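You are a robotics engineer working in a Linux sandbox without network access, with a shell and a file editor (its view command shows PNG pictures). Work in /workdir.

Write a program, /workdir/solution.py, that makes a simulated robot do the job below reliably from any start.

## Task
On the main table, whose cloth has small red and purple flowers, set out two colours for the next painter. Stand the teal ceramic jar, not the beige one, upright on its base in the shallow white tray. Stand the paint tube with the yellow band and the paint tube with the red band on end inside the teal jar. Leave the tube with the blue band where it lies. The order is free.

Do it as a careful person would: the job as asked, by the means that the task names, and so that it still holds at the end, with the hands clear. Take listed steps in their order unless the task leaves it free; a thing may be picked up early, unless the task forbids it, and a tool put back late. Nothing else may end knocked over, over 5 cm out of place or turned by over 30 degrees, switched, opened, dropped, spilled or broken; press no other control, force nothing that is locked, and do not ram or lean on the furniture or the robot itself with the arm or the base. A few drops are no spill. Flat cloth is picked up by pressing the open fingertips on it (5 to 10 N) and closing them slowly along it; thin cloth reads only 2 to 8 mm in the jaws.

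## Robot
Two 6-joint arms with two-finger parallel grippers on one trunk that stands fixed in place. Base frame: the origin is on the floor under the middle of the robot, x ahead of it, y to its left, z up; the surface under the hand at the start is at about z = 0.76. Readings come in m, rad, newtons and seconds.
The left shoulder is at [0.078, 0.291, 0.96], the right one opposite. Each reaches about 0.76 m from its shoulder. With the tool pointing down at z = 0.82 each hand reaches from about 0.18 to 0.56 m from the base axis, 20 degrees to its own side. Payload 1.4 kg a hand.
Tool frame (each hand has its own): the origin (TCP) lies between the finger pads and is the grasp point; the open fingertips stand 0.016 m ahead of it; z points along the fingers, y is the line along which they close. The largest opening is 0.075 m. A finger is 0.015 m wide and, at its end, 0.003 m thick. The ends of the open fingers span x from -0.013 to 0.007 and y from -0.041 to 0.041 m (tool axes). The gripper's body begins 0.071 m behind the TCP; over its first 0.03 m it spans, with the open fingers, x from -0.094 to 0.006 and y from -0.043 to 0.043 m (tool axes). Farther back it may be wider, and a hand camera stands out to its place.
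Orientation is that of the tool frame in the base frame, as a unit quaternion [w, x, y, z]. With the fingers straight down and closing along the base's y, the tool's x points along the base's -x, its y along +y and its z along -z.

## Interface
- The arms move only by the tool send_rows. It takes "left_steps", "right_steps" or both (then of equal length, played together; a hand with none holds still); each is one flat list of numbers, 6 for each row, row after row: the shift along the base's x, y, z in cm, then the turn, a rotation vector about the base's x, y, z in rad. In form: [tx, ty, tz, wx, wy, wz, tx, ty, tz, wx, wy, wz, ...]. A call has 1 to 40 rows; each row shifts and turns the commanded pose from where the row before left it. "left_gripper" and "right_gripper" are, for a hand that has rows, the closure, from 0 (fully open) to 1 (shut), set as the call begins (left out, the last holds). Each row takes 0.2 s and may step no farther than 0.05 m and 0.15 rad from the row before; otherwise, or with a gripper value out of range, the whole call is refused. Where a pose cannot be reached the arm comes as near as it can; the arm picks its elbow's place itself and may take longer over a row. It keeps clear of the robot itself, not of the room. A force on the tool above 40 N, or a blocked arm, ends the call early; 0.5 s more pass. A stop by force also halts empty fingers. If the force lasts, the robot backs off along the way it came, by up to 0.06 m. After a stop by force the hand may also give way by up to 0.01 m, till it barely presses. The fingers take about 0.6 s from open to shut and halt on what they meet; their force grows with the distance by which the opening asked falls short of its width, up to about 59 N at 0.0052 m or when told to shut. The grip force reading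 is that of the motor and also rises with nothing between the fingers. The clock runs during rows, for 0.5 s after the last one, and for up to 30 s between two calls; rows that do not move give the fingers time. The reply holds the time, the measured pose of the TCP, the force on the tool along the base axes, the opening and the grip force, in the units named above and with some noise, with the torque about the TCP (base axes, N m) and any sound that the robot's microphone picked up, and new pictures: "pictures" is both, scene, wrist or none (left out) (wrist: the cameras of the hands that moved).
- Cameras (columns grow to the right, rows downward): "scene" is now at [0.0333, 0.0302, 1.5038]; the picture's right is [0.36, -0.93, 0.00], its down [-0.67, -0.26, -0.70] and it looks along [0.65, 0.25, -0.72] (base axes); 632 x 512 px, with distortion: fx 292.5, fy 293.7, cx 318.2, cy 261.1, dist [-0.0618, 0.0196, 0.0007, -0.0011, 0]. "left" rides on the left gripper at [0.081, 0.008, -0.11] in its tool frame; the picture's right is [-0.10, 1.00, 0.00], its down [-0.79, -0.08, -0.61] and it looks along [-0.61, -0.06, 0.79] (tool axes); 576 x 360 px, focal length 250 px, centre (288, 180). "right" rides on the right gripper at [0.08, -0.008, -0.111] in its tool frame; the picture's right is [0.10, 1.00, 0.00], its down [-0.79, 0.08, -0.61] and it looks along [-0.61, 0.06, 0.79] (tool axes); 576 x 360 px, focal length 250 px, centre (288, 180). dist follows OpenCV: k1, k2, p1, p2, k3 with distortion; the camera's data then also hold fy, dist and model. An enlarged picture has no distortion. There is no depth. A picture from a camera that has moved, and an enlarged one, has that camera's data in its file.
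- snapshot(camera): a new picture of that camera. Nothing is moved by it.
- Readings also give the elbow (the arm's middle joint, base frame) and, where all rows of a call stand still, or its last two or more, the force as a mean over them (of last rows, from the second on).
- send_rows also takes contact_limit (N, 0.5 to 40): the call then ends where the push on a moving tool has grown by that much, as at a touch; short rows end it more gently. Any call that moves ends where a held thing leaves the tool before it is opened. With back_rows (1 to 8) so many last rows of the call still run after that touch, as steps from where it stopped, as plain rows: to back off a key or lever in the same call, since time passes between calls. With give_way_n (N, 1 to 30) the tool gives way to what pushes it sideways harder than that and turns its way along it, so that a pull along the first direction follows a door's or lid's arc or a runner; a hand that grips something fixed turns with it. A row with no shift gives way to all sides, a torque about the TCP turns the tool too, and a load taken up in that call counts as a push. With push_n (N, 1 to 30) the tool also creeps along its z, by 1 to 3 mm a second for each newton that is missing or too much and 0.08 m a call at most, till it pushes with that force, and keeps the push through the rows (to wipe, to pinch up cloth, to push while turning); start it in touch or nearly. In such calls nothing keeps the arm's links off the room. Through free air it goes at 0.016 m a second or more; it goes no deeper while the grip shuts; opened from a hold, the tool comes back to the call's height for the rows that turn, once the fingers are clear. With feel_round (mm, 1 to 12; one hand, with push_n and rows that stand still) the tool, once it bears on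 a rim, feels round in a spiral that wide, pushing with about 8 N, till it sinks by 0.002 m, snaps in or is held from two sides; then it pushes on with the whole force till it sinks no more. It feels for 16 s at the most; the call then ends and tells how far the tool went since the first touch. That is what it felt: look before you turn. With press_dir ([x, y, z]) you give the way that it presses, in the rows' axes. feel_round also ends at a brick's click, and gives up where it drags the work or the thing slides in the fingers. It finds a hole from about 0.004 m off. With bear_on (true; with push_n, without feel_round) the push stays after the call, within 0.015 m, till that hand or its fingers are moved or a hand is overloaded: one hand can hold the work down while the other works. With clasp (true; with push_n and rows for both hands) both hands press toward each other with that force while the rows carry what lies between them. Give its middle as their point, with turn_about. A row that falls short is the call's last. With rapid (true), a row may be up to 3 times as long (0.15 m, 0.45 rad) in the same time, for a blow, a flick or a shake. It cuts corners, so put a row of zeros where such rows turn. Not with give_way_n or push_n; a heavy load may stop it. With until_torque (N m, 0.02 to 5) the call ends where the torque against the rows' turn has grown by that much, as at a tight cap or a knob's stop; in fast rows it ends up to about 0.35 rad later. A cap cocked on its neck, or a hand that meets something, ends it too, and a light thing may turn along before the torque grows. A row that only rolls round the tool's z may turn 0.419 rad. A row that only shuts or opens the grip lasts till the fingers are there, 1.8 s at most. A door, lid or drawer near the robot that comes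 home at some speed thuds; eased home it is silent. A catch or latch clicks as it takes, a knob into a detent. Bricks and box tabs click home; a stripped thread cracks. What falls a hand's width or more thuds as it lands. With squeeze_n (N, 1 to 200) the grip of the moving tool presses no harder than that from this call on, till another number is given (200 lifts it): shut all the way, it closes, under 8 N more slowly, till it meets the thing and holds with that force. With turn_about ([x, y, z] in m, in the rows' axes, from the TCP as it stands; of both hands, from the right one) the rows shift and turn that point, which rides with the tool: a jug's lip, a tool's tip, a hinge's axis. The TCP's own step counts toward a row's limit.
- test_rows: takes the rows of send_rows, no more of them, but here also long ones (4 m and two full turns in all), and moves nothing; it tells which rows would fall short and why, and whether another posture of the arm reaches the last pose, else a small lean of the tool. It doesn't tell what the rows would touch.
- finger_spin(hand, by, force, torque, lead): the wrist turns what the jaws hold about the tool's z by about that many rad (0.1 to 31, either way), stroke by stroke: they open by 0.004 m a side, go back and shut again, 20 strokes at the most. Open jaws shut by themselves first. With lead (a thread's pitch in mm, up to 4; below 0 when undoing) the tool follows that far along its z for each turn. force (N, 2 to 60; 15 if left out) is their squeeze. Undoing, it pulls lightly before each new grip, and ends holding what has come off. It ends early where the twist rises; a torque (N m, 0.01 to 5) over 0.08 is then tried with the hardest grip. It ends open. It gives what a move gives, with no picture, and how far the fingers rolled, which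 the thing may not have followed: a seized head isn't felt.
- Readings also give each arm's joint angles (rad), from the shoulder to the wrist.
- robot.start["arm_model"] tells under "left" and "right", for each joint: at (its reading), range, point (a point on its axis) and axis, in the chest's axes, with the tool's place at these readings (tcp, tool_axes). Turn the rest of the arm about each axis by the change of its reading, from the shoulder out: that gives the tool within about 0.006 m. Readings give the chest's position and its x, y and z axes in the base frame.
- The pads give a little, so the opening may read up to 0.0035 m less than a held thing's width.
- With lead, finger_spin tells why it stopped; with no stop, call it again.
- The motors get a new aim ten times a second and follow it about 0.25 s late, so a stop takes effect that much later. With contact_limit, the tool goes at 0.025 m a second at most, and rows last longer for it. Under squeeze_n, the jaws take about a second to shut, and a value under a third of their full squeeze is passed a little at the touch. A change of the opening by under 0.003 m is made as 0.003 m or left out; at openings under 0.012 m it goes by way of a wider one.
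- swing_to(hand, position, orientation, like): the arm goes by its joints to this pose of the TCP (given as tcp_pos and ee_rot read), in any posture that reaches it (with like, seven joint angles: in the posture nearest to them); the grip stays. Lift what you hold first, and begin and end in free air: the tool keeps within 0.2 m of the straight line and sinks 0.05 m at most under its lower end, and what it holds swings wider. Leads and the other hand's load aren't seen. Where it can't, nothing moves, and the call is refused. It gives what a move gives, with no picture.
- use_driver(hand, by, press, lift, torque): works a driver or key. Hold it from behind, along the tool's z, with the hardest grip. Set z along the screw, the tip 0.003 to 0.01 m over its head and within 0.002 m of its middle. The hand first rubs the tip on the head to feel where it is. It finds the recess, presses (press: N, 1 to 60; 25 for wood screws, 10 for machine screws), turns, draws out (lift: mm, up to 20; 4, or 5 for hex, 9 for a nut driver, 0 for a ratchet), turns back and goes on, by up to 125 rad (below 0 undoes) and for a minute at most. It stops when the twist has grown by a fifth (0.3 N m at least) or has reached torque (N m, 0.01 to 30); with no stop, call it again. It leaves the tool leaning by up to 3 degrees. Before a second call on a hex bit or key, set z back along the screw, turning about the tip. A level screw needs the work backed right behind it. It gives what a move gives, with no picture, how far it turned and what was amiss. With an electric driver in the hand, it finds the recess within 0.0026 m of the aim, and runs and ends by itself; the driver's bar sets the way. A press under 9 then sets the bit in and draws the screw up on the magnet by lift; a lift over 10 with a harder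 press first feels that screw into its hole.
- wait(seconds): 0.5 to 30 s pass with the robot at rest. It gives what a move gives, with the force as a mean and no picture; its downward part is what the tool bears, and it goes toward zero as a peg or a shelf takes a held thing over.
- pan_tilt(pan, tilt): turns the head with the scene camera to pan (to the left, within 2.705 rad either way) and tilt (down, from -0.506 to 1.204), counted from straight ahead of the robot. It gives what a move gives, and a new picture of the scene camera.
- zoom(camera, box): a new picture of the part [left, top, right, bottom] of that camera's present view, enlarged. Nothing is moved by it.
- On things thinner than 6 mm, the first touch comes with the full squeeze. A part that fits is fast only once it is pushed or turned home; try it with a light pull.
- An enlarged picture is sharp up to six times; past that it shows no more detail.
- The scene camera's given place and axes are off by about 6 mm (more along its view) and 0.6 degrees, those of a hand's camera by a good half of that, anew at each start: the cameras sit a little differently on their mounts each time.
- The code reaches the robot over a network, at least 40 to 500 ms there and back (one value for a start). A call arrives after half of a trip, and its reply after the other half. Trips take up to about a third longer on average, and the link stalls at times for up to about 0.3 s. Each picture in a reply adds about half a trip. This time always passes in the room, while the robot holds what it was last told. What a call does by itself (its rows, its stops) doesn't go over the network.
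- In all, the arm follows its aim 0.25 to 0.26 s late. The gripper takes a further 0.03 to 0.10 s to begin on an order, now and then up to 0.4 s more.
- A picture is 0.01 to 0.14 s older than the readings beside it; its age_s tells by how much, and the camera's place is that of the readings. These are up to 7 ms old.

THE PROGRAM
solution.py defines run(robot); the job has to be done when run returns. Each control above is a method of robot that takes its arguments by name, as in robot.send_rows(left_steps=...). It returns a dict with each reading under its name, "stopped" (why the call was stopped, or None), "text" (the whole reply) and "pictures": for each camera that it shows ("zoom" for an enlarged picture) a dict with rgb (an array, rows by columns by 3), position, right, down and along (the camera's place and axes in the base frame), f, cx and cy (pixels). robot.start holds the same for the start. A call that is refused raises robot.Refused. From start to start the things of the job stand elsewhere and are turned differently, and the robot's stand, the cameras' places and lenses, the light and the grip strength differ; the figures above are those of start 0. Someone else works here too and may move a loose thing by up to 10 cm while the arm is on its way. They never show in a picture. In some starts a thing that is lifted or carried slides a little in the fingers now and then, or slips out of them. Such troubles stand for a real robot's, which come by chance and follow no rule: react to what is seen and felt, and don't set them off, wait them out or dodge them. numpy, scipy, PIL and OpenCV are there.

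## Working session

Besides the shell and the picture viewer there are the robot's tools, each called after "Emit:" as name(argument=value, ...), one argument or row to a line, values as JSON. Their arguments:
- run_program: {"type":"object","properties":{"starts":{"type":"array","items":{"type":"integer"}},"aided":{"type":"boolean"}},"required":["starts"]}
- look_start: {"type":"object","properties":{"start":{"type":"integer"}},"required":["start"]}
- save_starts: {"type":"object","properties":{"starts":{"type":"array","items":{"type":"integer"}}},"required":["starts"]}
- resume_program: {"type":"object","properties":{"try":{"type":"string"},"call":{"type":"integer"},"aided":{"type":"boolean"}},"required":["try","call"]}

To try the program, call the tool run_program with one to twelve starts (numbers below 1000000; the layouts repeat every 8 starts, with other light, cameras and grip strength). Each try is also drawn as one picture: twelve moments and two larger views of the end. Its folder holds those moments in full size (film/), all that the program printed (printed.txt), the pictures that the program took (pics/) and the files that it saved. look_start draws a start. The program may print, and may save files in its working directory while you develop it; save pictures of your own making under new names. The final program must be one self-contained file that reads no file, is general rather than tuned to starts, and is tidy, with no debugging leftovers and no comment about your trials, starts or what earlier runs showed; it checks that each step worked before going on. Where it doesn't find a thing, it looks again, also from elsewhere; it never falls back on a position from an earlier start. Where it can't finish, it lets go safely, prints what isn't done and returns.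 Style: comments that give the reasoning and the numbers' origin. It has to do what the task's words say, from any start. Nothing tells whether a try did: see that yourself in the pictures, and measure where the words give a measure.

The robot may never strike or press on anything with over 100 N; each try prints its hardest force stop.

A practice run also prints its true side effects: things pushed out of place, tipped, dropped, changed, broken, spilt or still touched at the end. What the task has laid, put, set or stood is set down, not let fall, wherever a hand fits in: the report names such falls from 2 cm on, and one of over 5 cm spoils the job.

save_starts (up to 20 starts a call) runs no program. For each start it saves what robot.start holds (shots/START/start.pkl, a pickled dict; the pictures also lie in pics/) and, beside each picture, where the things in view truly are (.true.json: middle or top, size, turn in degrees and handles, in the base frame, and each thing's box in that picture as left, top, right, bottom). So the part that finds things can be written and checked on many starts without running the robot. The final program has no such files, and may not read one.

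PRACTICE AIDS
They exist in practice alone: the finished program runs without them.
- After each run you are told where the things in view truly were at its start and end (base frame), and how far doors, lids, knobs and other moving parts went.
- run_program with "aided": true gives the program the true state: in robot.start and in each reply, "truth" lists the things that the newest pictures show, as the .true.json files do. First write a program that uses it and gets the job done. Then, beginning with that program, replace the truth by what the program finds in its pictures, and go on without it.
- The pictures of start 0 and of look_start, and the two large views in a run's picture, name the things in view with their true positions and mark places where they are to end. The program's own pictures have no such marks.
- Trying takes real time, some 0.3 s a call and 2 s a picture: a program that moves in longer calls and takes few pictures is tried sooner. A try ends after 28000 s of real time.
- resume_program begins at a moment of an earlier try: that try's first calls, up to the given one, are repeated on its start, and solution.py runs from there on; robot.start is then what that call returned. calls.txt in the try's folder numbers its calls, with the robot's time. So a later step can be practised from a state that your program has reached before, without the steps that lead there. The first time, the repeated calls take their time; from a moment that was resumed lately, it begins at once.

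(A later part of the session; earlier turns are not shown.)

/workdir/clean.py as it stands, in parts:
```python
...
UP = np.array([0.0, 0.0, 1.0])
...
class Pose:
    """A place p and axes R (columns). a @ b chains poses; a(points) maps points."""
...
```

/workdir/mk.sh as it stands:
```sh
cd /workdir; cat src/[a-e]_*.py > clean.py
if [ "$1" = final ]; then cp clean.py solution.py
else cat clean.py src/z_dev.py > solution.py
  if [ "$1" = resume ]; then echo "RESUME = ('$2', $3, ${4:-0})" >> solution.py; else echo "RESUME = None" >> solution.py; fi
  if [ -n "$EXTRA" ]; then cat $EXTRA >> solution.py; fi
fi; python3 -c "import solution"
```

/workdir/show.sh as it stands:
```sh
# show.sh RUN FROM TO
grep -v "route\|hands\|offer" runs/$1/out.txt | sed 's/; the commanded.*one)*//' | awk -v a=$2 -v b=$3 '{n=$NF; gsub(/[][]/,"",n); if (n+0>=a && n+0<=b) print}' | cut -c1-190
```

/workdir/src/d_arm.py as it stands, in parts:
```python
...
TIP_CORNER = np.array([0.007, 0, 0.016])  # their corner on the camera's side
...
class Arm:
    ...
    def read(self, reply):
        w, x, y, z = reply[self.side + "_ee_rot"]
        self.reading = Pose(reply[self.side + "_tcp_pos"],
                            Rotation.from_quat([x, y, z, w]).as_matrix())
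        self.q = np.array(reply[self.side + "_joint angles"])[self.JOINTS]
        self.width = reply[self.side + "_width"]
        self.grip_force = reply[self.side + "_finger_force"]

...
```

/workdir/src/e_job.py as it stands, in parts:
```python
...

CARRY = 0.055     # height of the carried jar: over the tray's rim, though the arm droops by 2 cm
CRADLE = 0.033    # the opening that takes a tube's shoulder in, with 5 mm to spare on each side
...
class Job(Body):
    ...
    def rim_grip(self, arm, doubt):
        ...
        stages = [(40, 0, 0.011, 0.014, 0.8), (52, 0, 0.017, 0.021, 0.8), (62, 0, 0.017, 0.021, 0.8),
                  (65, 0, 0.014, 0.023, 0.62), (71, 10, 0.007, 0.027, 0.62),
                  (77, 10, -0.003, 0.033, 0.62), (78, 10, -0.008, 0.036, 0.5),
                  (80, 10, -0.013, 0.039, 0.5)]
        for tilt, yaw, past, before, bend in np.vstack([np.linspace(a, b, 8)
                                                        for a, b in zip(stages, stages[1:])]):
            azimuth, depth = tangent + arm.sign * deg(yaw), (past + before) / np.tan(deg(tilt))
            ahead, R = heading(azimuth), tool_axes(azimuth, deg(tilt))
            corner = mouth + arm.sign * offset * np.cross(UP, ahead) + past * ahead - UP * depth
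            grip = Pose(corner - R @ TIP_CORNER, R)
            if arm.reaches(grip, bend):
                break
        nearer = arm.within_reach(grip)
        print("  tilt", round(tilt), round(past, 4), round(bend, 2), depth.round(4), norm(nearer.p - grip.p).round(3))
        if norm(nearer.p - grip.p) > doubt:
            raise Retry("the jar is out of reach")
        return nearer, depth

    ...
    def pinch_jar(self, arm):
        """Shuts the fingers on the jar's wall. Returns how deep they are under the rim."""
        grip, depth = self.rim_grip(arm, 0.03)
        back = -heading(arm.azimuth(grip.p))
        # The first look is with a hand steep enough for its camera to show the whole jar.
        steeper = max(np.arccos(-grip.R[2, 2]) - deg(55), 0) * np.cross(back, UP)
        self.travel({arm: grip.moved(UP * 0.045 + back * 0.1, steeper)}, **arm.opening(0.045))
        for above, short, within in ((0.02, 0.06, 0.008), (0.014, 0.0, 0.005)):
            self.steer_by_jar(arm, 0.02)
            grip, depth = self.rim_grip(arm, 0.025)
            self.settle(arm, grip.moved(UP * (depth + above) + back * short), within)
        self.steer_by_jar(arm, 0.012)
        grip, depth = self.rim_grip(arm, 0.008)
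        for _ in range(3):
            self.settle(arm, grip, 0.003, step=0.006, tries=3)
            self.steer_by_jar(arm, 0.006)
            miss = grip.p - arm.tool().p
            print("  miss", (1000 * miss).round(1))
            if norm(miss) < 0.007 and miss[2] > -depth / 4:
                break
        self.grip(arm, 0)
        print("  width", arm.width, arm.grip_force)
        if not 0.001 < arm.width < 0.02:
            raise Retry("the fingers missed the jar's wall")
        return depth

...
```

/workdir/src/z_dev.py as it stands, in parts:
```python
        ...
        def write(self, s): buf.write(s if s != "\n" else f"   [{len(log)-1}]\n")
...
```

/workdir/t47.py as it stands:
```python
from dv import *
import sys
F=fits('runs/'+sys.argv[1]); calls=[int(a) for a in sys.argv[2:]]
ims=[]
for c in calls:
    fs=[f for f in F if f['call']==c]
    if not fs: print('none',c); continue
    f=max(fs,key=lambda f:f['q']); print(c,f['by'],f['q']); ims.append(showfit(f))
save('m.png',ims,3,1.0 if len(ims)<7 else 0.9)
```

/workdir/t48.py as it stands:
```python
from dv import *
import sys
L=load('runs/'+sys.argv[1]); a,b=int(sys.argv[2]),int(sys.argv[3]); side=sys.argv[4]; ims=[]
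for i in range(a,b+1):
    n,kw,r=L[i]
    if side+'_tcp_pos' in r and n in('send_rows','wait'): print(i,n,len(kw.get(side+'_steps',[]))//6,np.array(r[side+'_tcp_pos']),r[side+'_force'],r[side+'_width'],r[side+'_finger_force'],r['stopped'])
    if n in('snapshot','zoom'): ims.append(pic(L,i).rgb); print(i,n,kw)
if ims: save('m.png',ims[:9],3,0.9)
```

Emit:
resume_program(
  try="085_start47",
  call=29,
)

```text
start 47: the program ran to its end; ended at 167 s after 43 calls; force stops 0; side effects: none; picture: runs/087_start47/film.png
truly, at the start (base frame, m): brush jar middle [0.78, 0.16, 0.825], turned 90.0 degrees; white paint tray top [0.58, 0.16, 0.763], turned 90.0 degrees; lemon yellow paint tube middle [0.518, -0.05, 0.771], turned -174.0 degrees; brush jar top [0.78, 0.16, 0.764], turned 90.0 degrees; cadmium red paint tube middle [0.518, -0.1, 0.771], turned 178.0 degrees; paint tray middle [0.58, 0.16, 0.772], turned 90.0 degrees; ultramarine paint tube middle [0.518, -0.15, 0.771], turned 170.0 degrees; drawing pencil middle [0.52, -0.34, 0.764], turned 110.0 degrees
truly, at the end (base frame, m): brush jar middle [0.787, 0.195, 0.825], turned 83.0 degrees; white paint tray top [0.58, 0.16, 0.763], turned 90.0 degrees; lemon yellow paint tube middle [0.518, -0.05, 0.771], turned -174.0 degrees; cadmium red paint tube middle [0.518, -0.1, 0.771], turned 178.0 degrees; brush jar middle [0.926, 0.135, 0.825], turned 90.0 degrees; paint tray middle [0.58, 0.16, 0.772], turned 90.0 degrees; silk flower sprig middle [0.72, -0.05, 0.78], turned 100.0 degrees; drawing pencil middle [0.52, -0.34, 0.764], turned 110.0 degrees; paper sign middle [0.54, -0.64, 0.76], its own corners [[0.658, -0.501, 0.76], [0.448, -0.483, 0.76], [0.422, -0.779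, 0.76], [0.632, -0.797, 0.76]], 100% lying open; smudged mount middle [1.0, -0.06, 0.761], turned 93.0 degrees
Setback: the fingers missed the jar's wall   [42]
drag 0.0025 [-17.   3.   1.] 0.759   [64]
drag 0.0022 [-61.   9.   3.] 1.201   [68]
drag 0.0022 [-60.   9.   4.] 1.201   [69]
SystemError('stop')   [72]
```

```bash
cd /workdir && d=$(ls runs | tail -1); bash show.sh $d 30 200; python3 t48.py $d 36 70 left
```

```text
  survey tea [832. 183. 826.] -7 0.85; whi [576. 154. 772.] 90 0.92; yel [509. -55. 769.] -175 0.97; red [ 509. -103.  769.] 178 0.96; blu [ 508. -152.  769.] 170 0.94;   [33]
  tilt 78 -0.0066 0.53 0.0062 0.0   [33]
  jar seen 0.8 [-5.9  0.3  2.3] True 0.93   [35]
  tilt 78 -0.008 0.5 0.006 0.0   [35]
  jar seen 1.0 [-11.1   4.6  -2.8] False 1.208   [37]
  tilt 80 -0.013 0.5 0.0046 0.001   [37]
  jar seen 1.0 [ 4.1  0.8 -0.8] False 0.538   [39]
  tilt 79 -0.0109 0.5 0.0052 0.0   [39]
  jar seen 0.94 [-0.4  0.9 -1.1] False 0.508   [41]
  miss [-0.  -1.5 -0.6]   [41]
  width 0.0 38.1   [42]
Setback: the fingers missed the jar's wall   [42]
  recover left None 0.0 38.6 [0.803  0.2218 0.895 ]   [43]
  recover right None 0.075 0.0 [ 0.2518 -0.4707  0.9991]   [44]
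  survey tea [832. 183. 826.] -12 0.83; whi [576. 154. 772.] 90 0.93; yel [509. -55. 769.] -175 0.97; red [ 508. -103.  769.] 178 0.96; blu [ 508. -152.  769.] 170 0.94;   [51]
  tilt 79 -0.0116 0.5 0.005 0.0   [51]
  jar seen 0.76 [-5.4  1.1  2.2] True 0.93   [53]
  tilt 79 -0.0116 0.5 0.005 0.0   [53]
  jar seen 0.94 [-1.5  0.9 -0.3] False 1.19   [55]
  tilt 79 -0.0116 0.5 0.005 0.0   [55]
  jar seen 1.0 [ 1.2 -1.9  1. ] False 0.522   [57]
  tilt 79 -0.0109 0.5 0.0052 0.0   [57]
  jar seen 0.96 [-0.7 -1.3 -1.4] False 0.508   [59]
  miss [ 0.5  3.6 -0.5]   [59]
  width 0.0025 49.9   [60]
drag 0.0025 [-17.   3.   1.] 0.759   [64]
drag 0.0022 [-61.   9.   3.] 1.201   [68]
drag 0.0022 [-60.   9.   4.] 1.201   [69]
   ['run:1701', 'run:1660', 'work:1650', 'persist:1638', 'step:1585', 'move_jar:1275', 'drag_jar:1717']   [72]
SystemError('stop')   [72]
36 send_rows 15 [0.7556 0.2255 0.9319] [-3.1, 0.5, 2.0] 0.0451 0.0 None
37 snapshot {'camera': 'left'}
38 send_rows 12 [0.8129 0.2164 0.924 ] [-10.4, 1.5, 2.1] 0.0451 0.1 None
39 snapshot {'camera': 'left'}
40 send_rows 9 [0.8129 0.2175 0.9075] [-7.8, 1.8, 1.3] 0.0451 0.0 None
41 snapshot {'camera': 'left'}
42 send_rows 3 [0.8129 0.2177 0.9068] [-8.3, 2.7, 2.2] 0.0 38.1 None
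43 wait 0 [0.8129 0.2176 0.9068] [-8.9, 0.9, 1.5] 0.0 38.6 None
44 send_rows 3 [0.8133 0.2171 0.9081] [-0.1, 0.1, 1.7] 0.0199 0.0 None
45 send_rows 15 [0.8139 0.2167 0.9586] [6.9, -1.5, -1.6] 0.0199 0.0 None
46 send_rows 9 [0.8128 0.2173 0.9886] [-1.9, 0.8, -1.3] 0.0199 0.0 None
47 send_rows 31 [0.2577 0.4705 1.0032] [2.1, 1.8, 0.8] 0.0199 0.1 None
48 zoom {'camera': 'scene', 'box': [176, 158, 357, 305]}
49 zoom {'camera': 'scene', 'box': [299, 159, 480, 305]}
50 zoom {'camera': 'scene', 'box': [134, 237, 369, 428]}
51 zoom {'camera': 'scene', 'box': [282, 238, 517, 428]}
52 send_rows 27 [0.7091 0.2332 0.9488] [-7.5, 2.5, -1.4] 0.0451 0.1 None
53 snapshot {'camera': 'left'}
54 send_rows 15 [0.7586 0.2218 0.9309] [-5.0, 1.0, 1.7] 0.0451 0.1 None
55 snapshot {'camera': 'left'}
56 send_rows 12 [0.8127 0.214  0.9271] [-10.7, 2.2, 0.1] 0.0451 0.0 None
57 snapshot {'camera': 'left'}
58 send_rows 11 [0.8129 0.216  0.9073] [-9.4, 1.6, 1.8] 0.0451 0.1 None
59 snapshot {'camera': 'left'}
60 send_rows 3 [0.8149 0.2198 0.908 ] [5.9, -0.4, -0.3] 0.0025 49.9 None
61 snapshot {'camera': 'left'}
62 send_rows 11 [0.8013 0.2223 0.908 ] [10.6, -1.3, -1.7] 0.0025 50.3 None
63 send_rows 8 [0.8009 0.222  0.9082] [5.6, 0.1, -0.9] 0.0025 49.4 None
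64 send_rows 8 [0.8006 0.2219 0.9085] [10.6, -1.5, -2.0] 0.0025 49.7 None
65 snapshot {'camera': 'left'}
66 send_rows 15 [0.7616 0.2272 0.9084] [8.5, -0.9, -2.2] 0.0022 49.9 None
67 send_rows 2 [0.7598 0.2267 0.9088] [7.0, -0.6, -3.0] 0.0022 50.3 None
68 send_rows 2 [0.7597 0.2265 0.909 ] [3.3, -0.5, -2.9] 0.0022 50.0 None
69 snapshot {'camera': 'left'}
70 snapshot {'camera': 'left'}
```

```bash
cd /workdir && python3 - <<'E'
def sub(path, old, new):
    s=open(path).read(); assert s.count(old)==1,(path,old[:60],s.count(old)); open(path,'w').write(s.replace(old,new))
J='src/e_job.py'; A='src/d_arm.py'
sub(J,'''            corner = mouth + arm.sign * offset * np.cross(UP, ahead) + past * ahead - UP * depth
            grip = Pose(corner - R @ TIP_CORNER, R)
''','''            corner = mouth + arm.sign * offset * np.cross(UP, ahead) + past * ahead
            # Rather 2 mm too deep, with a finger resting on the rim, than shutting above it.
            grip = Pose(corner - UP * (depth + 0.002) - R @ TIP_CORNER, R)
''')
sub(J,"CARRY = 0.055     # height of the carried jar: over the tray's rim, though the arm droops by 2 cm","CARRY = 0.042     # height of the carried jar: low, should it slip, but 17 mm over the tray's rim")
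sub(J,"((0.02, 0.06, 0.008), (0.014, 0.0, 0.005))","((0.022, 0.06, 0.008), (0.016, 0.0, 0.005))")
E
bash mk.sh
```

```text
(no output)
```

Emit:
run_program(
  starts=[49,50,51,52,53,54,55,56,57,58,45,47],
)

```text
start 49: the program ran to its end; ended at 484 s after 328 calls; force stops 0; side effects: none; picture: runs/088_start49/film.png
truly, at the start (base frame, m): brush jar middle [0.78, 0.21, 0.825], turned 90.0 degrees; white paint tray top [0.58, 0.21, 0.763], turned 90.0 degrees; lemon yellow paint tube middle [0.518, 0.0, 0.771], turned -174.0 degrees; cadmium red paint tube middle [0.518, -0.05, 0.771], turned 178.0 degrees; ultramarine paint tube middle [0.518, -0.099, 0.771], turned 170.0 degrees; paint tray middle [0.58, 0.21, 0.772], turned 90.0 degrees; drawing pencil middle [0.52, -0.29, 0.764], turned 110.0 degrees
truly, at the end (base frame, m): brush jar middle [0.581, 0.21, 0.829], turned 78.0 degrees; white paint tray top [0.58, 0.21, 0.763], turned 90.0 degrees; lemon yellow paint tube middle [0.586, 0.228, 0.817], turned 80.0 degrees; cadmium red paint tube middle [0.587, 0.207, 0.819], turned 80.0 degrees; paper sign middle [0.54, -0.59, 0.76], its own corners [[0.658, -0.451, 0.76], [0.449, -0.433, 0.76], [0.423, -0.729, 0.76], [0.632, -0.747, 0.76]], 100% lying open; drawing pencil middle [0.52, -0.29, 0.764], turned 110.0 degrees
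Done: the teal jar stands in the tray, with both tubes in it.   [328]

start 50: the program ran to its end; ended at 333 s after 109 calls; force stops 0; side effects: none; picture: runs/088_start50/film.png
truly, at the start (base frame, m): brush jar middle [0.78, 0.16, 0.825], turned 90.0 degrees; white paint tray top [0.58, 0.16, 0.763], turned 90.0 degrees; lemon yellow paint tube middle [0.518, -0.05, 0.771], turned -174.0 degrees; brush jar top [0.78, 0.16, 0.764], turned 90.0 degrees; cadmium red paint tube middle [0.518, -0.1, 0.771], turned 178.0 degrees; paint tray middle [0.58, 0.16, 0.772], turned 90.0 degrees; ultramarine paint tube middle [0.518, -0.15, 0.771], turned 170.0 degrees
truly, at the end (base frame, m): brush jar middle [0.819, 0.106, 0.825], turned 90.0 degrees; white paint tray top [0.58, 0.16, 0.763], turned 90.0 degrees; lemon yellow paint tube middle [0.518, -0.05, 0.771], turned -174.0 degrees; cadmium red paint tube middle [0.518, -0.1, 0.771], turned 178.0 degrees; drawing pencil middle [0.52, -0.34, 0.764], turned 110.0 degrees; paper sign middle [0.54, -0.64, 0.76], its own corners [[0.658, -0.501, 0.76], [0.448, -0.483, 0.76], [0.422, -0.779, 0.76], [0.632, -0.797, 0.76]], 100% lying open
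Setback: the jar is not where it was   [25]
Setback: the jar is out of reach   [39]
Setback: the jar is out of reach   [57]
Setback: the jar is out of reach   [73]
Setback: the jar is out of reach   [89]
Setback: the jar is out of reach   [106]
Not done: the teal jar is not in the tray; the yellow tube is not in the jar; the red tube is not in the jar   [109]

start 51: the program ran to its end; ended at 549 s after 287 calls; force stops 0; side effects: none; picture: runs/088_start51/film.png
truly, at the start (base frame, m): brush jar middle [0.78, 0.16, 0.825], turned 90.0 degrees; white paint tray top [0.58, 0.16, 0.763], turned 90.0 degrees; lemon yellow paint tube middle [0.518, -0.05, 0.771], turned -174.0 degrees; cadmium red paint tube middle [0.518, -0.1, 0.771], turned 178.0 degrees; paint tray middle [0.58, 0.16, 0.772], turned 90.0 degrees; ultramarine paint tube middle [0.518, -0.149, 0.771], turned 170.0 degrees; drawing pencil middle [0.52, -0.34, 0.764], turned 110.0 degrees
truly, at the end (base frame, m): brush jar middle [0.586, 0.161, 0.829], turned 110.0 degrees; white paint tray top [0.58, 0.16, 0.763], turned 90.0 degrees; lemon yellow paint tube middle [0.595, 0.178, 0.818], turned 84.0 degrees; brush jar top [0.586, 0.161, 0.768], turned 110.0 degrees; cadmium red paint tube middle [0.593, 0.157, 0.819], turned 76.0 degrees; drawing pencil middle [0.52, -0.34, 0.764], turned 110.0 degrees; paper sign middle [0.54, -0.64, 0.76], its own corners [[0.658, -0.501, 0.76], [0.449, -0.483, 0.76], [0.423, -0.779, 0.76], [0.632, -0.797, 0.76]], 100% lying open
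Done: the teal jar stands in the tray, with both tubes in it.   [287]

start 52: the program ran to its end; ended at 579 s after 359 calls; force stops 0; side effects: none; picture: runs/088_start52/film.png
truly, at the start (base frame, m): brush jar middle [0.78, 0.16, 0.825], turned 90.0 degrees; white paint tray top [0.58, 0.16, 0.763], turned 90.0 degrees; lemon yellow paint tube middle [0.518, -0.05, 0.771], turned -174.0 degrees; brush jar top [0.78, 0.16, 0.764], turned 90.0 degrees; cadmium red paint tube middle [0.518, -0.1, 0.771], turned 178.0 degrees; paint tray middle [0.58, 0.16, 0.772], turned 90.0 degrees; ultramarine paint tube middle [0.518, -0.15, 0.771], turned 170.0 degrees; drawing pencil middle [0.52, -0.34, 0.764], turned 110.0 degrees
truly, at the end (base frame, m): brush jar middle [0.585, 0.162, 0.829], turned 98.0 degrees; white paint tray top [0.58, 0.16, 0.763], turned 90.0 degrees; lemon yellow paint tube middle [0.594, 0.179, 0.818], turned 75.0 degrees; brush jar top [0.585, 0.162, 0.768], turned 98.0 degrees; cadmium red paint tube middle [0.593, 0.158, 0.819], turned 76.0 degrees; drawing pencil middle [0.52, -0.34, 0.764], turned 110.0 degrees; paper sign middle [0.54, -0.64, 0.76], its own corners [[0.658, -0.501, 0.76], [0.448, -0.483, 0.76], [0.422, -0.779, 0.76], [0.632, -0.797, 0.76]], 100% lying open
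Setback: the jar is not where it was   [50]
Setback: a move ended early (stopped in row 3 (left hand): the held thing left the tool; the commanded pose is now the measured one)   [75]
Done: the teal jar stands in the tray, with both tubes in it.   [359]

start 53: the program ran to its end; ended at 484 s after 303 calls; force stops 0; side effects: none; picture: runs/088_start53/film.png
truly, at the start (base frame, m): brush jar middle [0.78, 0.21, 0.825], turned 90.0 degrees; white paint tray top [0.58, 0.21, 0.763], turned 90.0 degrees; lemon yellow paint tube middle [0.518, 0.0, 0.771], turned -174.0 degrees; brush jar top [0.78, 0.21, 0.764], turned 90.0 degrees; cadmium red paint tube middle [0.518, -0.05, 0.771], turned 178.0 degrees; paint tray middle [0.58, 0.21, 0.772], turned 90.0 degrees; ultramarine paint tube middle [0.518, -0.1, 0.771], turned 170.0 degrees; drawing pencil middle [0.52, -0.29, 0.764], turned 110.0 degrees
truly, at the end (base frame, m): brush jar middle [0.584, 0.21, 0.829], turned 73.0 degrees; lemon yellow paint tube middle [0.584, 0.207, 0.816], turned -165.0 degrees; cadmium red paint tube middle [0.586, 0.229, 0.821], turned -95.0 degrees; paper sign middle [0.54, -0.59, 0.76], its own corners [[0.658, -0.451, 0.76], [0.448, -0.433, 0.76], [0.422, -0.729, 0.76], [0.632, -0.747, 0.76]], 100% lying open; drawing pencil middle [0.52, -0.29, 0.764], turned 110.0 degrees
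Setback: the jar is not where it was   [51]
Done: the teal jar stands in the tray, with both tubes in it.   [303]

start 54: the program ran to its end; ended at 496 s after 303 calls; force stops 0; side effects: none; picture: runs/088_start54/film.png
truly, at the start (base frame, m): brush jar middle [0.78, 0.16, 0.825], turned 90.0 degrees; white paint tray top [0.58, 0.16, 0.763], turned 90.0 degrees; lemon yellow paint tube middle [0.518, -0.05, 0.771], turned -174.0 degrees; brush jar top [0.78, 0.16, 0.764], turned 90.0 degrees; cadmium red paint tube middle [0.518, -0.1, 0.771], turned 178.0 degrees; paint tray middle [0.58, 0.16, 0.772], turned 90.0 degrees; ultramarine paint tube middle [0.518, -0.149, 0.771], turned 170.0 degrees; drawing pencil middle [0.52, -0.34, 0.764], turned 110.0 degrees
truly, at the end (base frame, m): brush jar middle [0.583, 0.161, 0.829], turned 85.0 degrees; white paint tray top [0.58, 0.16, 0.763], turned 90.0 degrees; lemon yellow paint tube middle [0.592, 0.178, 0.817], turned 81.0 degrees; brush jar top [0.583, 0.161, 0.768], turned 85.0 degrees; cadmium red paint tube middle [0.591, 0.158, 0.819], turned 73.0 degrees; drawing pencil middle [0.52, -0.34, 0.764], turned 110.0 degrees; paper sign middle [0.54, -0.64, 0.76], its own corners [[0.658, -0.501, 0.76], [0.449, -0.483, 0.76], [0.423, -0.779, 0.76], [0.632, -0.797, 0.76]], 100% lying open
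Setback: the yellow tube has shifted in the fingers   [109]
Setback: the hand's way would run into the table   [123]
Done: the teal jar stands in the tray, with both tubes in it.   [303]

start 55: the program ran to its end; ended at 491 s after 271 calls; force stops 0; side effects: none; picture: runs/088_start55/film.png
truly, at the start (base frame, m): brush jar middle [0.78, 0.16, 0.825], turned 90.0 degrees; white paint tray top [0.58, 0.16, 0.763], turned 90.0 degrees; lemon yellow paint tube middle [0.518, -0.05, 0.771], turned -174.0 degrees; brush jar top [0.78, 0.16, 0.764], turned 90.0 degrees; cadmium red paint tube middle [0.518, -0.1, 0.771], turned 178.0 degrees; ultramarine paint tube middle [0.518, -0.15, 0.771], turned 170.0 degrees; paint tray middle [0.58, 0.16, 0.772], turned 90.0 degrees; drawing pencil middle [0.52, -0.34, 0.764], turned 110.0 degrees
truly, at the end (base frame, m): brush jar middle [0.586, 0.159, 0.829], turned 84.0 degrees; white paint tray top [0.58, 0.16, 0.763], turned 90.0 degrees; lemon yellow paint tube middle [0.609, 0.169, 0.82], turned 59.0 degrees; brush jar top [0.586, 0.159, 0.768], turned 84.0 degrees; cadmium red paint tube middle [0.594, 0.151, 0.82], turned 76.0 degrees; drawing pencil middle [0.52, -0.34, 0.764], turned 110.0 degrees; paper sign middle [0.54, -0.64, 0.76], its own corners [[0.658, -0.501, 0.76], [0.448, -0.483, 0.76], [0.422, -0.779, 0.76], [0.632, -0.797, 0.76]], 100% lying open
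Done: the teal jar stands in the tray, with both tubes in it.   [271]

start 56: the program ran to its end; ended at 356 s after 214 calls; force stops 0; side effects: table tube is still touched; picture: runs/088_start56/film.png
truly, at the start (base frame, m): brush jar middle [0.78, 0.16, 0.825], turned 90.0 degrees; white paint tray top [0.58, 0.16, 0.763], turned 90.0 degrees; lemon yellow paint tube middle [0.518, -0.05, 0.771], turned -174.0 degrees; brush jar top [0.78, 0.16, 0.764], turned 90.0 degrees; cadmium red paint tube middle [0.518, -0.1, 0.771], turned 178.0 degrees; ultramarine paint tube middle [0.518, -0.15, 0.771], turned 170.0 degrees; paint tray middle [0.58, 0.16, 0.772], turned 90.0 degrees; drawing pencil middle [0.52, -0.34, 0.764], turned 110.0 degrees
truly, at the end (base frame, m): brush jar middle [0.592, 0.156, 0.829], turned 97.0 degrees; white paint tray top [0.58, 0.16, 0.763], turned 90.0 degrees; lemon yellow paint tube middle [0.377, -0.011, 0.837], turned 136.0 degrees; brush jar top [0.592, 0.156, 0.768], turned 97.0 degrees; cadmium red paint tube middle [0.518, -0.1, 0.771], turned 178.0 degrees; ultramarine paint tube middle [0.518, -0.15, 0.771], turned 170.0 degrees; paint tray middle [0.58, 0.16, 0.772], turned 90.0 degrees; silk flower sprig middle [0.72, -0.05, 0.78], turned 100.0 degrees
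ack: there is no room to lay the yellow tube down   [205]
Setback: there is no room to lay the yellow tube down   [206]
Setback: there is no room to lay the yellow tube down   [207]
Setback: there is no room to lay the yellow tube down   [208]
Setback: there is no room to lay the yellow tube down   [209]
Setback: there is no room to lay the yellow tube down   [210]
Setback: there is no room to lay the yellow tube down   [211]
Setback: there is no room to lay the yellow tube down   [212]
Setback: there is no room to lay the yellow tube down   [213]
Setback: there is no room to lay the yellow tube down   [214]
Not done: the yellow tube is not in the jar; the red tube is not in the jar   [214]

start 57: the program ran to its end; ended at 469 s after 318 calls; force stops 0; side effects: none; picture: runs/088_start57/film.png
truly, at the start (base frame, m): brush jar middle [0.78, 0.21, 0.825], turned 90.0 degrees; white paint tray top [0.58, 0.21, 0.763], turned 90.0 degrees; lemon yellow paint tube middle [0.518, 0.0, 0.771], turned -174.0 degrees; cadmium red paint tube middle [0.518, -0.05, 0.771], turned 178.0 degrees; ultramarine paint tube middle [0.518, -0.1, 0.771], turned 170.0 degrees; drawing pencil middle [0.52, -0.29, 0.764], turned 110.0 degrees; paint tray middle [0.58, 0.21, 0.772], turned 90.0 degrees
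truly, at the end (base frame, m): brush jar middle [0.584, 0.21, 0.829], turned 82.0 degrees; white paint tray top [0.58, 0.21, 0.763], turned 90.0 degrees; lemon yellow paint tube middle [0.595, 0.227, 0.818], turned 74.0 degrees; brush jar top [0.584, 0.21, 0.768], turned 82.0 degrees; cadmium red paint tube middle [0.592, 0.206, 0.819], turned 84.0 degrees; paper sign middle [0.54, -0.59, 0.76], its own corners [[0.658, -0.451, 0.76], [0.448, -0.433, 0.76], [0.422, -0.729, 0.76], [0.632, -0.747, 0.76]], 100% lying open; drawing pencil middle [0.52, -0.29, 0.764], turned 110.0 degrees
Setback: a move ended early (stopped in row 8 (right hand): the held thing left the tool; the commanded pose is now the measured one)   [228]
Done: the teal jar stands in the tray, with both tubes in it.   [318]

start 58: the program ran to its end; ended at 489 s after 293 calls; force stops 0; side effects: none; picture: runs/088_start58/film.png
truly, at the start (base frame, m): brush jar middle [0.78, 0.16, 0.825], turned 90.0 degrees; white paint tray top [0.58, 0.16, 0.763], turned 90.0 degrees; lemon yellow paint tube middle [0.518, -0.05, 0.771], turned -174.0 degrees; brush jar top [0.78, 0.16, 0.764], turned 90.0 degrees; cadmium red paint tube middle [0.518, -0.1, 0.771], turned 178.0 degrees; paint tray middle [0.58, 0.16, 0.772], turned 90.0 degrees; ultramarine paint tube middle [0.518, -0.15, 0.771], turned 170.0 degrees; drawing pencil middle [0.52, -0.34, 0.764], turned 110.0 degrees
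truly, at the end (base frame, m): brush jar middle [0.582, 0.159, 0.829], turned 66.0 degrees; white paint tray top [0.58, 0.16, 0.763], turned 90.0 degrees; lemon yellow paint tube middle [0.605, 0.166, 0.819], turned 29.0 degrees; brush jar top [0.582, 0.159, 0.768], turned 66.0 degrees; cadmium red paint tube middle [0.588, 0.15, 0.82], turned 75.0 degrees; drawing pencil middle [0.52, -0.34, 0.764], turned 110.0 degrees; paper sign middle [0.54, -0.64, 0.76], its own corners [[0.658, -0.501, 0.76], [0.448, -0.483, 0.76], [0.422, -0.779, 0.76], [0.632, -0.797, 0.76]], 100% lying open
Done: the teal jar stands in the tray, with both tubes in it.   [293]

start 45: the program ran to its end; ended at 841 s after 448 calls; force stops 0; side effects: none; picture: runs/088_start45/film.png
truly, at the start (base frame, m): brush jar middle [0.78, 0.21, 0.825], turned 90.0 degrees; white paint tray top [0.58, 0.21, 0.763], turned 90.0 degrees; lemon yellow paint tube middle [0.518, 0.0, 0.771], turned -174.0 degrees; brush jar top [0.78, 0.21, 0.764], turned 90.0 degrees; cadmium red paint tube middle [0.518, -0.05, 0.771], turned 178.0 degrees; ultramarine paint tube middle [0.518, -0.099, 0.771], turned 170.0 degrees; drawing pencil middle [0.52, -0.29, 0.764], turned 110.0 degrees; paint tray middle [0.58, 0.21, 0.772], turned 90.0 degrees
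truly, at the end (base frame, m): brush jar middle [0.585, 0.207, 0.829], turned 96.0 degrees; white paint tray top [0.58, 0.21, 0.763], turned 90.0 degrees; lemon yellow paint tube middle [0.601, 0.223, 0.819], turned 65.0 degrees; brush jar top [0.585, 0.207, 0.768], turned 96.0 degrees; cadmium red paint tube middle [0.596, 0.203, 0.82], turned 65.0 degrees; paper sign middle [0.54, -0.59, 0.76], its own corners [[0.658, -0.451, 0.76], [0.449, -0.433, 0.76], [0.423, -0.729, 0.76], [0.632, -0.747, 0.76]], 100% lying open; drawing pencil middle [0.52, -0.29, 0.764], turned 110.0 degrees
Setback: the jar is not where it was   [25]
Setback: the yellow tube has shifted in the fingers   [223]
Setback: the yellow tube has shifted in the fingers   [241]
Setback: the yellow tube has shifted in the fingers   [257]
Done: the teal jar stands in the tray, with both tubes in it.   [448]

start 47: the program ran to its end; ended at 450 s after 289 calls; force stops 0; side effects: none; picture: runs/088_start47/film.png
truly, at the start (base frame, m): brush jar middle [0.78, 0.16, 0.825], turned 90.0 degrees; white paint tray top [0.58, 0.16, 0.763], turned 90.0 degrees; lemon yellow paint tube middle [0.518, -0.05, 0.771], turned -174.0 degrees; brush jar top [0.78, 0.16, 0.764], turned 90.0 degrees; cadmium red paint tube middle [0.518, -0.1, 0.771], turned 178.0 degrees; paint tray middle [0.58, 0.16, 0.772], turned 90.0 degrees; ultramarine paint tube middle [0.518, -0.15, 0.771], turned 170.0 degrees; drawing pencil middle [0.52, -0.34, 0.764], turned 110.0 degrees
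truly, at the end (base frame, m): brush jar middle [0.589, 0.158, 0.829], turned 105.0 degrees; white paint tray top [0.58, 0.16, 0.763], turned 90.0 degrees; lemon yellow paint tube middle [0.605, 0.171, 0.818], turned 71.0 degrees; brush jar top [0.589, 0.158, 0.768], turned 105.0 degrees; cadmium red paint tube middle [0.595, 0.152, 0.819], turned 76.0 degrees; drawing pencil middle [0.52, -0.34, 0.764], turned 110.0 degrees; paper sign middle [0.54, -0.64, 0.76], its own corners [[0.658, -0.501, 0.76], [0.448, -0.483, 0.76], [0.422, -0.779, 0.76], [0.632, -0.797, 0.76]], 100% lying open
Done: the teal jar stands in the tray, with both tubes in it.   [289]
```

```bash
cd /workdir && bash show.sh 088_start50 14 75; echo ------; cut -c1-170 runs/088_start56/out.txt | awk '{n=$NF; gsub(/[][]/,"",n); if (n+0>=72 && n+0<=206) print}' | grep -v "route\|tube seen\|  off"
```

```text
  mount left [-0.6  0.4  4.3]   [15]
  mount right [1.2 0.8 2.3]   [15]
  survey tea [775. 160. 826.] 5 0.81; whi [577. 161. 772.] 90 0.90; yel [511. -48. 769.] -174 0.97; red [511. -97. 769.] 178 0.97; blu [ 511. -146.  769.] 170 0.96;   [15]
  scene [-0.53 -0.34] 0.9867 4   [15]
  survey tea [775. 160. 826.] -2 0.80; whi [577. 161. 772.] 90 0.91; yel [511. -48. 769.] -174 0.98; red [511. -97. 769.] 178 0.99; blu [ 511. -146.  769.] 170 0.96;   [21]
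  tilt 69 0.009 0.62 0.0132 0.0   [21]
  jar seen 0.95 [-3.7  0.2  1.8] True 1.15   [23]
  tilt 71 0.007 0.62 0.0117 0.0   [23]
  jar seen 0.57 [ 55.8 -10.3   3.3] False 1.257   [25]
Setback: the jar is not where it was   [25]
  recover left None 0.045 0.1 [0.7078 0.2071 0.9255]   [26]
  recover right None 0.075 0.0 [ 0.2522 -0.4718  0.9994]   [26]
  survey tea [814. 106. 826.] -9 0.82; whi [577. 161. 772.] 90 0.94; yel [511. -48. 769.] -174 0.98; red [511. -97. 769.] 178 0.98; blu [ 511. -146.  769.] 170 0.96;   [33]
  tilt 80 -0.013 0.5 0.0046 0.004   [33]
  jar seen 0.87 [-5.   1.   1.8] True 0.84   [35]
  tilt 80 -0.013 0.5 0.0046 0.007   [35]
  jar seen 1.0 [-20.8   9.5   0.2] False 1.262   [37]
  tilt 80 -0.013 0.5 0.0046 0.02   [37]
  jar seen 0.98 [-1.6  1.  -1.9] False 0.534   [39]
  tilt 80 -0.013 0.5 0.0046 0.023   [39]
Setback: the jar is out of reach   [39]
  recover left None 0.045 0.1 [0.7625 0.1511 0.9084]   [40]
  recover right None 0.075 0.1 [ 0.2513 -0.4713  0.999 ]   [40]
  survey tea [814. 106. 826.] -6 0.78; whi [577. 161. 772.] 90 0.94; yel [511. -48. 769.] -174 0.98; red [511. -97. 769.] 178 0.99; blu [ 511. -146.  769.] 170 0.96;   [47]
  tilt 80 -0.013 0.5 0.0046 0.023   [47]
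  jar seen 0.85 [-5.6  1.2  2.1] True 1.021   [49]
  tilt 80 -0.013 0.5 0.0046 0.022   [49]
  jar seen 0.7 [20.8 -1.7  2.9] False 1.213   [51]
  tilt 80 -0.013 0.5 0.0046 0.017   [51]
  jar seen 1.0 [-5.6 -2.2 -0.3] False 0.518   [57]
  tilt 80 -0.013 0.5 0.0046 0.021   [57]
Setback: the jar is out of reach   [57]
  recover left None 0.045 0.0 [0.7618 0.1467 0.9206]   [58]
  recover right None 0.075 0.1 [ 0.2509 -0.471   0.999 ]   [58]
  survey tea [814. 107. 826.] -10 0.82; whi [577. 161. 772.] 90 0.93; yel [511. -48. 769.] -174 0.98; red [511. -97. 769.] 178 0.98; blu [ 511. -146.  769.] 170 0.96;   [65]
  tilt 80 -0.013 0.5 0.0046 0.021   [65]
  jar seen 0.83 [-5.4  1.2  2. ] True 1.012   [67]
  tilt 80 -0.013 0.5 0.0046 0.018   [67]
  jar seen 0.73 [7.4 1.3 2.2] False 1.333   [69]
  tilt 80 -0.013 0.5 0.0046 0.017   [69]
  jar seen 0.98 [-5.   0.4 -2. ] False 0.492   [73]
  tilt 80 -0.013 0.5 0.0046 0.02   [73]
Setback: the jar is out of reach   [73]
  recover left None 0.045 0.0 [0.762  0.1501 0.9129]   [74]
  recover right None 0.075 0.0 [ 0.2507 -0.4708  0.9992]   [74]
------
  style right [12.  0.] (False, 0.044)   [79]
  pinch 0.029 0.1   [92]
  pinch 0.0276 3.4   [95]
  pinch 0.0274 4.6   [98]
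  hands 1 0.026854475281804433   [100]
  in air 0.84 2 [ 0.2  0.4 -0.4] [ 0.8 -0.  -0.4] True 0.0274 5.3 0.5   [104]
  in air 0.83 2 [ 0.3  0.3 -0.1] [-0.4  0.5  0.7] True 0.0274 5.1 0.6   [110]
  foot [ 0.9 -0.   1. ]   [110]
  cap 0.55 [-1.2 -4.2 -3.7] True   [113]
  cap 0.56 [-1.  -4.  -3.3] True   [120]
  cap 0.0 [0. 0. 0.] True   [127]
Setback: the yellow tube has shifted in the fingers   [127]
  recover left None 0.0329 0.1 [0.3695 0.0093 0.8072]   [128]
  recover right yellow tube 0.0266 0.0 [ 0.3876 -0.0074  0.7982]   [128]
  style right [12.  0.] (False, 0.044)   [137]
  pinch 0.0286 0.1   [151]
  pinch 0.0276 5.3   [154]
  hands 1 0.027436821241812574   [156]
  in air 0.82 2 [ 0.7  0.6 -0.4] [0.4 0.7 0.5] True 0.0276 5.2 0.6   [160]
  in air 0.8 2 [1.  0.3 0.6] [-1.5 -0.1  1.2] True 0.0276 5.6 1.0   [165]
  foot [1.7 0.6 0.1]   [165]
  cap 0.55 [-1.1 -4.  -4.2] True   [168]
  cap 0.66 [-0.9 -5.1 -3.1] True   [175]
  cap 0.0 [0. 0. 0.] True   [182]
Setback: the yellow tube has shifted in the fingers   [182]
  recover left None 0.0326 0.1 [0.365  0.0132 0.7869]   [183]
  recover right yellow tube 0.0274 4.2 [ 0.3933 -0.0155  0.7962]   [183]
  hands 1 0.027870476655165937   [187]
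  in air 0.66 2 [-0.3 -5.4 -0. ] [ 8.8  6.8 -5.3] True 0.0274 5.2 0.4   [191]
  in air 0.66 2 [-0.   0.   1.1] [-0.2 -0.9 -0. ] True 0.0274 5.2 0.2   [197]
  foot [ 0.4 -1.7  0.8]   [197]
  cap 0.3 [-1.4 -1.4 -1.3] False   [200]
Setback: the yellow tube has shifted in the fingers   [200]
  recover left None 0.0329 0.0 [0.3418 0.0572 0.8708]   [201]
  recover right yellow tube 0.0274 5.0 [ 0.3785 -0.005   0.7874]   [201]
  hands 1 0.0024918595710863327   [205]
  hands -1 0.002022110956206501   [205]
Setback: there is no room to lay the yellow tube down   [205]
  recover left None 0.0329 0.2 [0.2631 0.4668 1.0249]   [206]
  recover right yellow tube 0.0274 4.8 [ 0.3797 -0.0041  0.8345]   [206]
  hands 1 0.0024918595710863327   [206]
  hands -1 0.002022110956206501   [206]
Setback: there is no room to lay the yellow tube down   [206]
```

```bash
cd /workdir && bash show.sh 088_start54 92 140; echo -----; bash show.sh 088_start45 205 275
```

```text
  pinch 0.0273 4.4   [94]
  in air 0.82 2 [-0.4  1.5  0.4] [0.1 1.  0.4] True 0.0273 4.7 0.7   [100]
  in air 0.8 2 [ 0.2 -0.4  1.1] [-0.1 -1.6 -0.6] True 0.0273 4.7 0.5   [106]
  foot [-2.8 -0.5 -0.1]   [106]
  cap 0.38 [-0.  -4.7 -4.1] True   [109]
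Setback: the yellow tube has shifted in the fingers   [109]
  recover left None 0.0333 0.1 [0.3235 0.059  0.845 ]   [110]
  recover right yellow tube 0.0273 4.9 [ 0.3821 -0.0068  0.7963]   [110]
  in air 0.82 2 [ 0.1 -0.2  0.2] [-0.8  0.   0.2] True 0.0273 4.3 0.6   [117]
  in air 0.82 2 [ 3.  -1.8  7. ] [-5.7 -7.7  0.3] True 0.0273 4.7 0.7   [123]
  foot [-2.  -3.9  0.7]   [123]
Setback: the hand's way would run into the table   [123]
  recover left None 0.0333 0.0 [0.251  0.4692 0.9992]   [124]
  recover right yellow tube 0.0273 5.1 [ 0.3808 -0.0095  0.792 ]   [124]
  in air 0.86 2 [-0.2  0.   0.1] [ 0.3  0.1 -0.1] True 0.0273 4.3 0.6   [129]
  in air 0.81 2 [1.1 0.  1.5] [-1.5 -1.2  0.7] True 0.0273 4.8 0.8   [135]
  foot [0.9 0.2 0.1]   [135]
  cap 0.5 [-0.  -5.8 -3.4] True   [138]
-----
  in air 0.81 2 [ 0.4  0.5 -1.5] [-0.4  1.2  0.5] True 0.027 5.2 0.7   [209]
  in air 0.77 2 [0.4 0.7 0.1] [-0.5  0.6  1. ] True 0.027 4.8 1.0   [215]
  foot [1.5 1.2 2.2]   [215]
  in air 0.8 2 [-0.4 -0.6  0.4] [ 0.4 -0.9 -1. ] True 0.027 4.8 0.7   [220]
  foot [ 0.3 -0.3  0.5]   [220]
  cap 0.0 [0. 0. 0.] False   [223]
Setback: the yellow tube has shifted in the fingers   [223]
  recover left None 0.0333 0.2 [0.3279 0.0578 0.8436]   [224]
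  recover right yellow tube 0.0268 4.9 [ 0.3864 -0.0065  0.7992]   [224]
  in air 0.8 2 [ 0.3 -0.8  0.7] [-0.5 -1.5 -0.7] True 0.0268 4.8 0.5   [232]
  in air 0.79 2 [0.5 0.  1.3] [-1.  -0.8  0.4] True 0.0268 4.7 0.7   [238]
  foot [0.6 1.3 1.4]   [238]
  cap 0.0 [0. 0. 0.] False   [241]
Setback: the yellow tube has shifted in the fingers   [241]
  recover left None 0.0333 0.1 [0.3241 0.0577 0.8434]   [242]
  recover right yellow tube 0.0268 4.3 [ 0.3855 -0.0065  0.8006]   [242]
  in air 0.81 2 [ 0.  -0.4  0.2] [-0.3 -0.4 -0.3] True 0.0268 4.6 0.6   [249]
  in air 0.78 2 [0.1 0.2 0.1] [ 0.  -0.   0.1] True 0.0268 4.8 0.6   [254]
  foot [ 1.5 -0.3  1.5]   [254]
  cap 0.0 [0. 0. 0.] False   [257]
Setback: the yellow tube has shifted in the fingers   [257]
  recover left None 0.0333 0.1 [0.3285 0.0564 0.8454]   [258]
  recover right yellow tube 0.0268 5.0 [ 0.3868 -0.008   0.8013]   [258]
  in air 0.81 2 [ 0.  -0.5  0.1] [-0.3 -0.4 -0.3] True 0.0268 4.9 0.5   [265]
  in air 0.78 2 [0.8 1.2 0.2] [-0.8  1.   1.7] True 0.0268 4.7 1.1   [271]
  foot [1.3 0.8 0.1]   [271]
  cap 0.58 [-0.6 -6.  -2.9] True   [274]
```

```bash
cd /workdir && for d in runs/079*start* runs/084* runs/088*; do echo -n "$(basename $d) "; grep -h "^  cap" $d/out.txt | tr -d '[]' | awk '{printf "%s(%.0f,%.0f,%.0f)%s ",$2,$3,$4,$5,($6=="True"?"":"F")}' | cut -c1-210; echo; done | grep -v '^$'; python3 t47.py 088_start56 113 120 127 168 175 182 191 197 200
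```

```text
079_start31 0.59(0,-5,-3) 0.66(-0,-3,-2) 0.72(1,-1,0) 0.71(1,-1,0) 0.73(1,-1,0) 0.55(-0,-6,-4) 0.58(-1,-4,-3) 0.7(-1,-2,-2) 
079_start32 0.58(-0,-7,-4) 0.58(-1,-4,-3) 0.63(-1,-3,-2) 0.65(-1,-3,-3) 0.54(-0,-7,-6) 0.51(-1,-5,-5) 0.55(-2,-3,-4) 0.51(-2,-3,-4) 0.51(-2,-3,-5) 0.49(-2,-3,-5) 
079_start33 0.54(-1,-5,-3) 0.65(-2,-5,-2) 0.62(-2,-3,-2) 0.61(-2,-3,-2) 0.47(-1,-6,-4) 0.58(-1,-3,-2) 0.63(-2,-1,-2) 0.64(-1,-1,-1) 0.62(-1,-1,-1) 
079_start34 0.51(-0,-4,-4) 0.67(-1,-3,-3) 0.77(-1,-1,-2) 0.43(-1,-5,-6) 0.45(-2,-3,-5) 0.54(-2,-2,-4) 0.53(-2,-2,-4) 
079_start35 0.59(-0,-6,-4) 0.61(-1,-3,-3) 0.63(-2,-2,-2) 0.63(-2,-2,-2) 0.61(-2,-2,-2) 0.5(-0,-6,-4) 0.56(-1,-3,-3) 0.59(-1,-2,-2) 0.59(-1,-2,-2) 
079_start36 0.5(-1,-4,-5) 0.55(-2,-4,-5) 0.56(-2,-2,-4) 0.51(0,-4,-3) 0.62(-0,-2,-2) 0.64(-1,-1,-2) 
079_start37 0.53(0,-6,-4) 0.59(0,-4,-2) 0.64(-0,-2,-2) 0.64(0,-2,-2) 0.57(-0,-4,-4) 0.62(-1,-3,-2) 0.66(-1,-2,-2) 0.68(-1,-2,-2) 
079_start38 0.47(-0,-5,-3) 0.55(-1,-3,-2) 0.6(-0,-2,-2) 0.6(-0,-2,-2) 0.61(-0,-2,-2) 0.5(-1,-4,-3) 0.57(-1,-2,-2) 0.61(-2,-1,-1) 0.62(-2,-1,-1) 0.62(-2,-1,-1) 
084_start39 0.48(-1,-6,-4) 0.54(-1,-4,-2) 0.65(-1,-2,-1) 0.63(-1,-2,-0) 0.58(-0,-5,-4) 0.56(-1,-3,-3) 0.65(-1,-2,-2) 0.67(-1,-2,-2) 0.65(-2,-2,-2) 
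084_start40 0.67(7,-2,6)F 0.68(-1,-4,-2) 0.67(-2,-2,-1) 0.71(-1,-2,-1) 0.54(-2,-6,-3) 0.68(-2,-4,-2) 0.7(-2,-3,-1) 0.77(-1,-1,0) 
084_start41 0.57(-0,-7,-5) 0.68(-1,-5,-4) 0.73(-1,-3,-2) 0.68(-2,-4,-3) 0.65(-0,-6,-4) 0.67(-1,-4,-2) 0.74(-2,-2,-1) 0.74(-2,-2,-1) 0.74(-2,-3,-1) 
084_start42 0.59(-1,-5,-4) 0.65(-2,-4,-3) 0.63(-2,-2,-3) 0.62(-2,-2,-3) 0.62(-2,-2,-3) 0.65(-0,-5,-3) 0.73(-1,-4,-3)F 0.68(-2,-2,-3) 0.69(-2,-2,-3) 
084_start43 0.53(-0,-5,-3) 0.6(-0,-3,-2) 0.61(-1,-1,-2) 0.6(-1,-1,-2) 0.61(-1,-2,-2) 0.6(-1,-1,-2) 0.6(-1,-1,-2) 0.71(-0,-6,-3) 0.72(-1,-4,-3) 0.61(1,-5,-4) 0.6(1,-5,-4) 
084_start44 0.53(-1,-4,-4) 0.55(-1,-3,-3) 0.65(-2,-1,-2) 0.54(-0,-5,-3) 0.6(-1,-3,-1) 0.63(-1,-2,-1) 
084_start45 
084_start46 0.54(-0,-5,-4) 0.65(-1,-4,-3) 0.69(-1,-2,-1) 0.71(-1,-2,-2) 0.64(-1,-6,-4) 0.68(-1,-4,-3) 0.71(-1,-2,-2) 0.68(-2,-3,-3) 
084_start47 
084_start48 0.67(-1,-6,-3) 0.56(-1,-4,-3) 0.6(-1,-3,-2) 0.53(-0,-6,-4) 0.57(-1,-4,-3) 0.58(-1,-2,-2) 
088_start45 0.0(0,0,0)F 0.0(0,0,0)F 0.0(0,0,0)F 0.58(-1,-6,-3) 0.65(-1,-4,-2) 0.72(-1,-2,-1) 0.6(-1,-7,-4) 0.59(-2,-5,-3) 0.68(-2,-3,-3) 0.62(-2,-3,-3) 0.63(-2,-3,-3) 0.63(-2,-3,-3) 
088_start47 0.59(-1,-5,-3) 0.6(-2,-4,-3) 0.7(-2,-2,-2) 0.7(-2,-2,-2) 0.65(-0,-4,-3) 0.7(-1,-3,-3) 0.67(-2,-2,-4) 
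088_start49 0.43(-1,-7,-5) 0.52(-1,-5,-3) 0.55(-0,-4,-3) 0.53(-0,-4,-3) 0.64(-1,-7,-4) 0.59(-1,-4,-3) 0.68(-1,-3,-3) 0.68(-1,-3,-3) 0.64(-2,-3,-3) 
088_start50 
088_start51 0.51(-2,-5,-4) 0.49(-2,-4,-4) 0.5(-2,-4,-4) 0.58(-1,-5,-4) 0.62(-2,-3,-3) 0.63(-2,-2,-3) 
088_start52 0.41(-1,-5,-5) 0.5(-1,-4,-4) 0.49(-1,-4,-4) 0.53(-1,-4,-4) 0.54(-1,-4,-4) 0.53(-1,-4,-4) 0.6(-0,-4,-3) 0.59(-1,-3,-3) 0.67(-2,-2,-3) 0.59(-2,-2,-3) 
088_start53 0.59(-0,-5,-3) 0.71(-1,-3,-3) 0.8(-0,-1,-1) 0.78(-0,-1,-1) 0.53(-0,-5,-3) 0.6(-1,-3,-2) 0.62(-1,-2,-1) 
088_start54 0.38(-0,-5,-4) 0.5(-0,-6,-3) 0.56(-0,-4,-0) 0.56(-1,-2,-2) 0.58(-0,-5,-3) 0.59(-1,-3,-2) 0.64(-1,-1,-2) 0.66(-0,-1,-2) 0.61(-1,-2,-2) 0.62(-1,-1,-2) 0.63(-1,-1,-2) 
088_start55 0.53(-0,-6,-4) 0.64(-1,-4,-2) 0.74(0,-2,0) 0.72(0,-2,0) 0.68(1,-2,1) 0.51(-0,-6,-4) 0.53(-1,-4,-3) 0.64(-1,-1,-1) 0.65(-1,-1,-1) 0.63(-1,-1,-1) 0.63(-1,-1,-1) 
088_start56 0.55(-1,-4,-4) 0.56(-1,-4,-3) 0.0(0,0,0) 0.55(-1,-4,-4) 0.66(-1,-5,-3) 0.0(0,0,0) 0.3(-1,-1,-1)F 
088_start57 0.51(-0,-6,-4) 0.61(-0,-4,-3) 0.62(-0,-2,-2) 0.6(-0,-2,-2) 0.61(-0,-2,-2) 0.55(0,-5,-4) 0.58(-0,-4,-3) 0.67(0,-2,-2) 0.65(0,-2,-2) 0.65(0,-2,-2) 0.65(0,-2,-2) 0.67(0,-2,-2) 
088_start58 0.51(-1,-7,-5) 0.64(-2,-4,-3) 0.66(-2,-2,-3) 0.61(-2,-2,-3) 0.58(-2,-2,-3) 0.59(-2,-2,-3) 0.64(-1,-6,-4) 0.67(-2,-3,-2) 0.7(-2,-1,-1) 0.7(-2,-1,-1) 0.73(-2,-2,-1) 
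113 cradle 0.547945205479452
120 cradle 0.5584415584415584
127 cradle 0.0
168 cradle 0.5526315789473685
175 cradle 0.6623376623376623
182 cradle 0.0
191 see_held_tube 0.6558441558441559
197 see_held_tube 0.6582278481012658
200 cradle 0.3026315789473684
```

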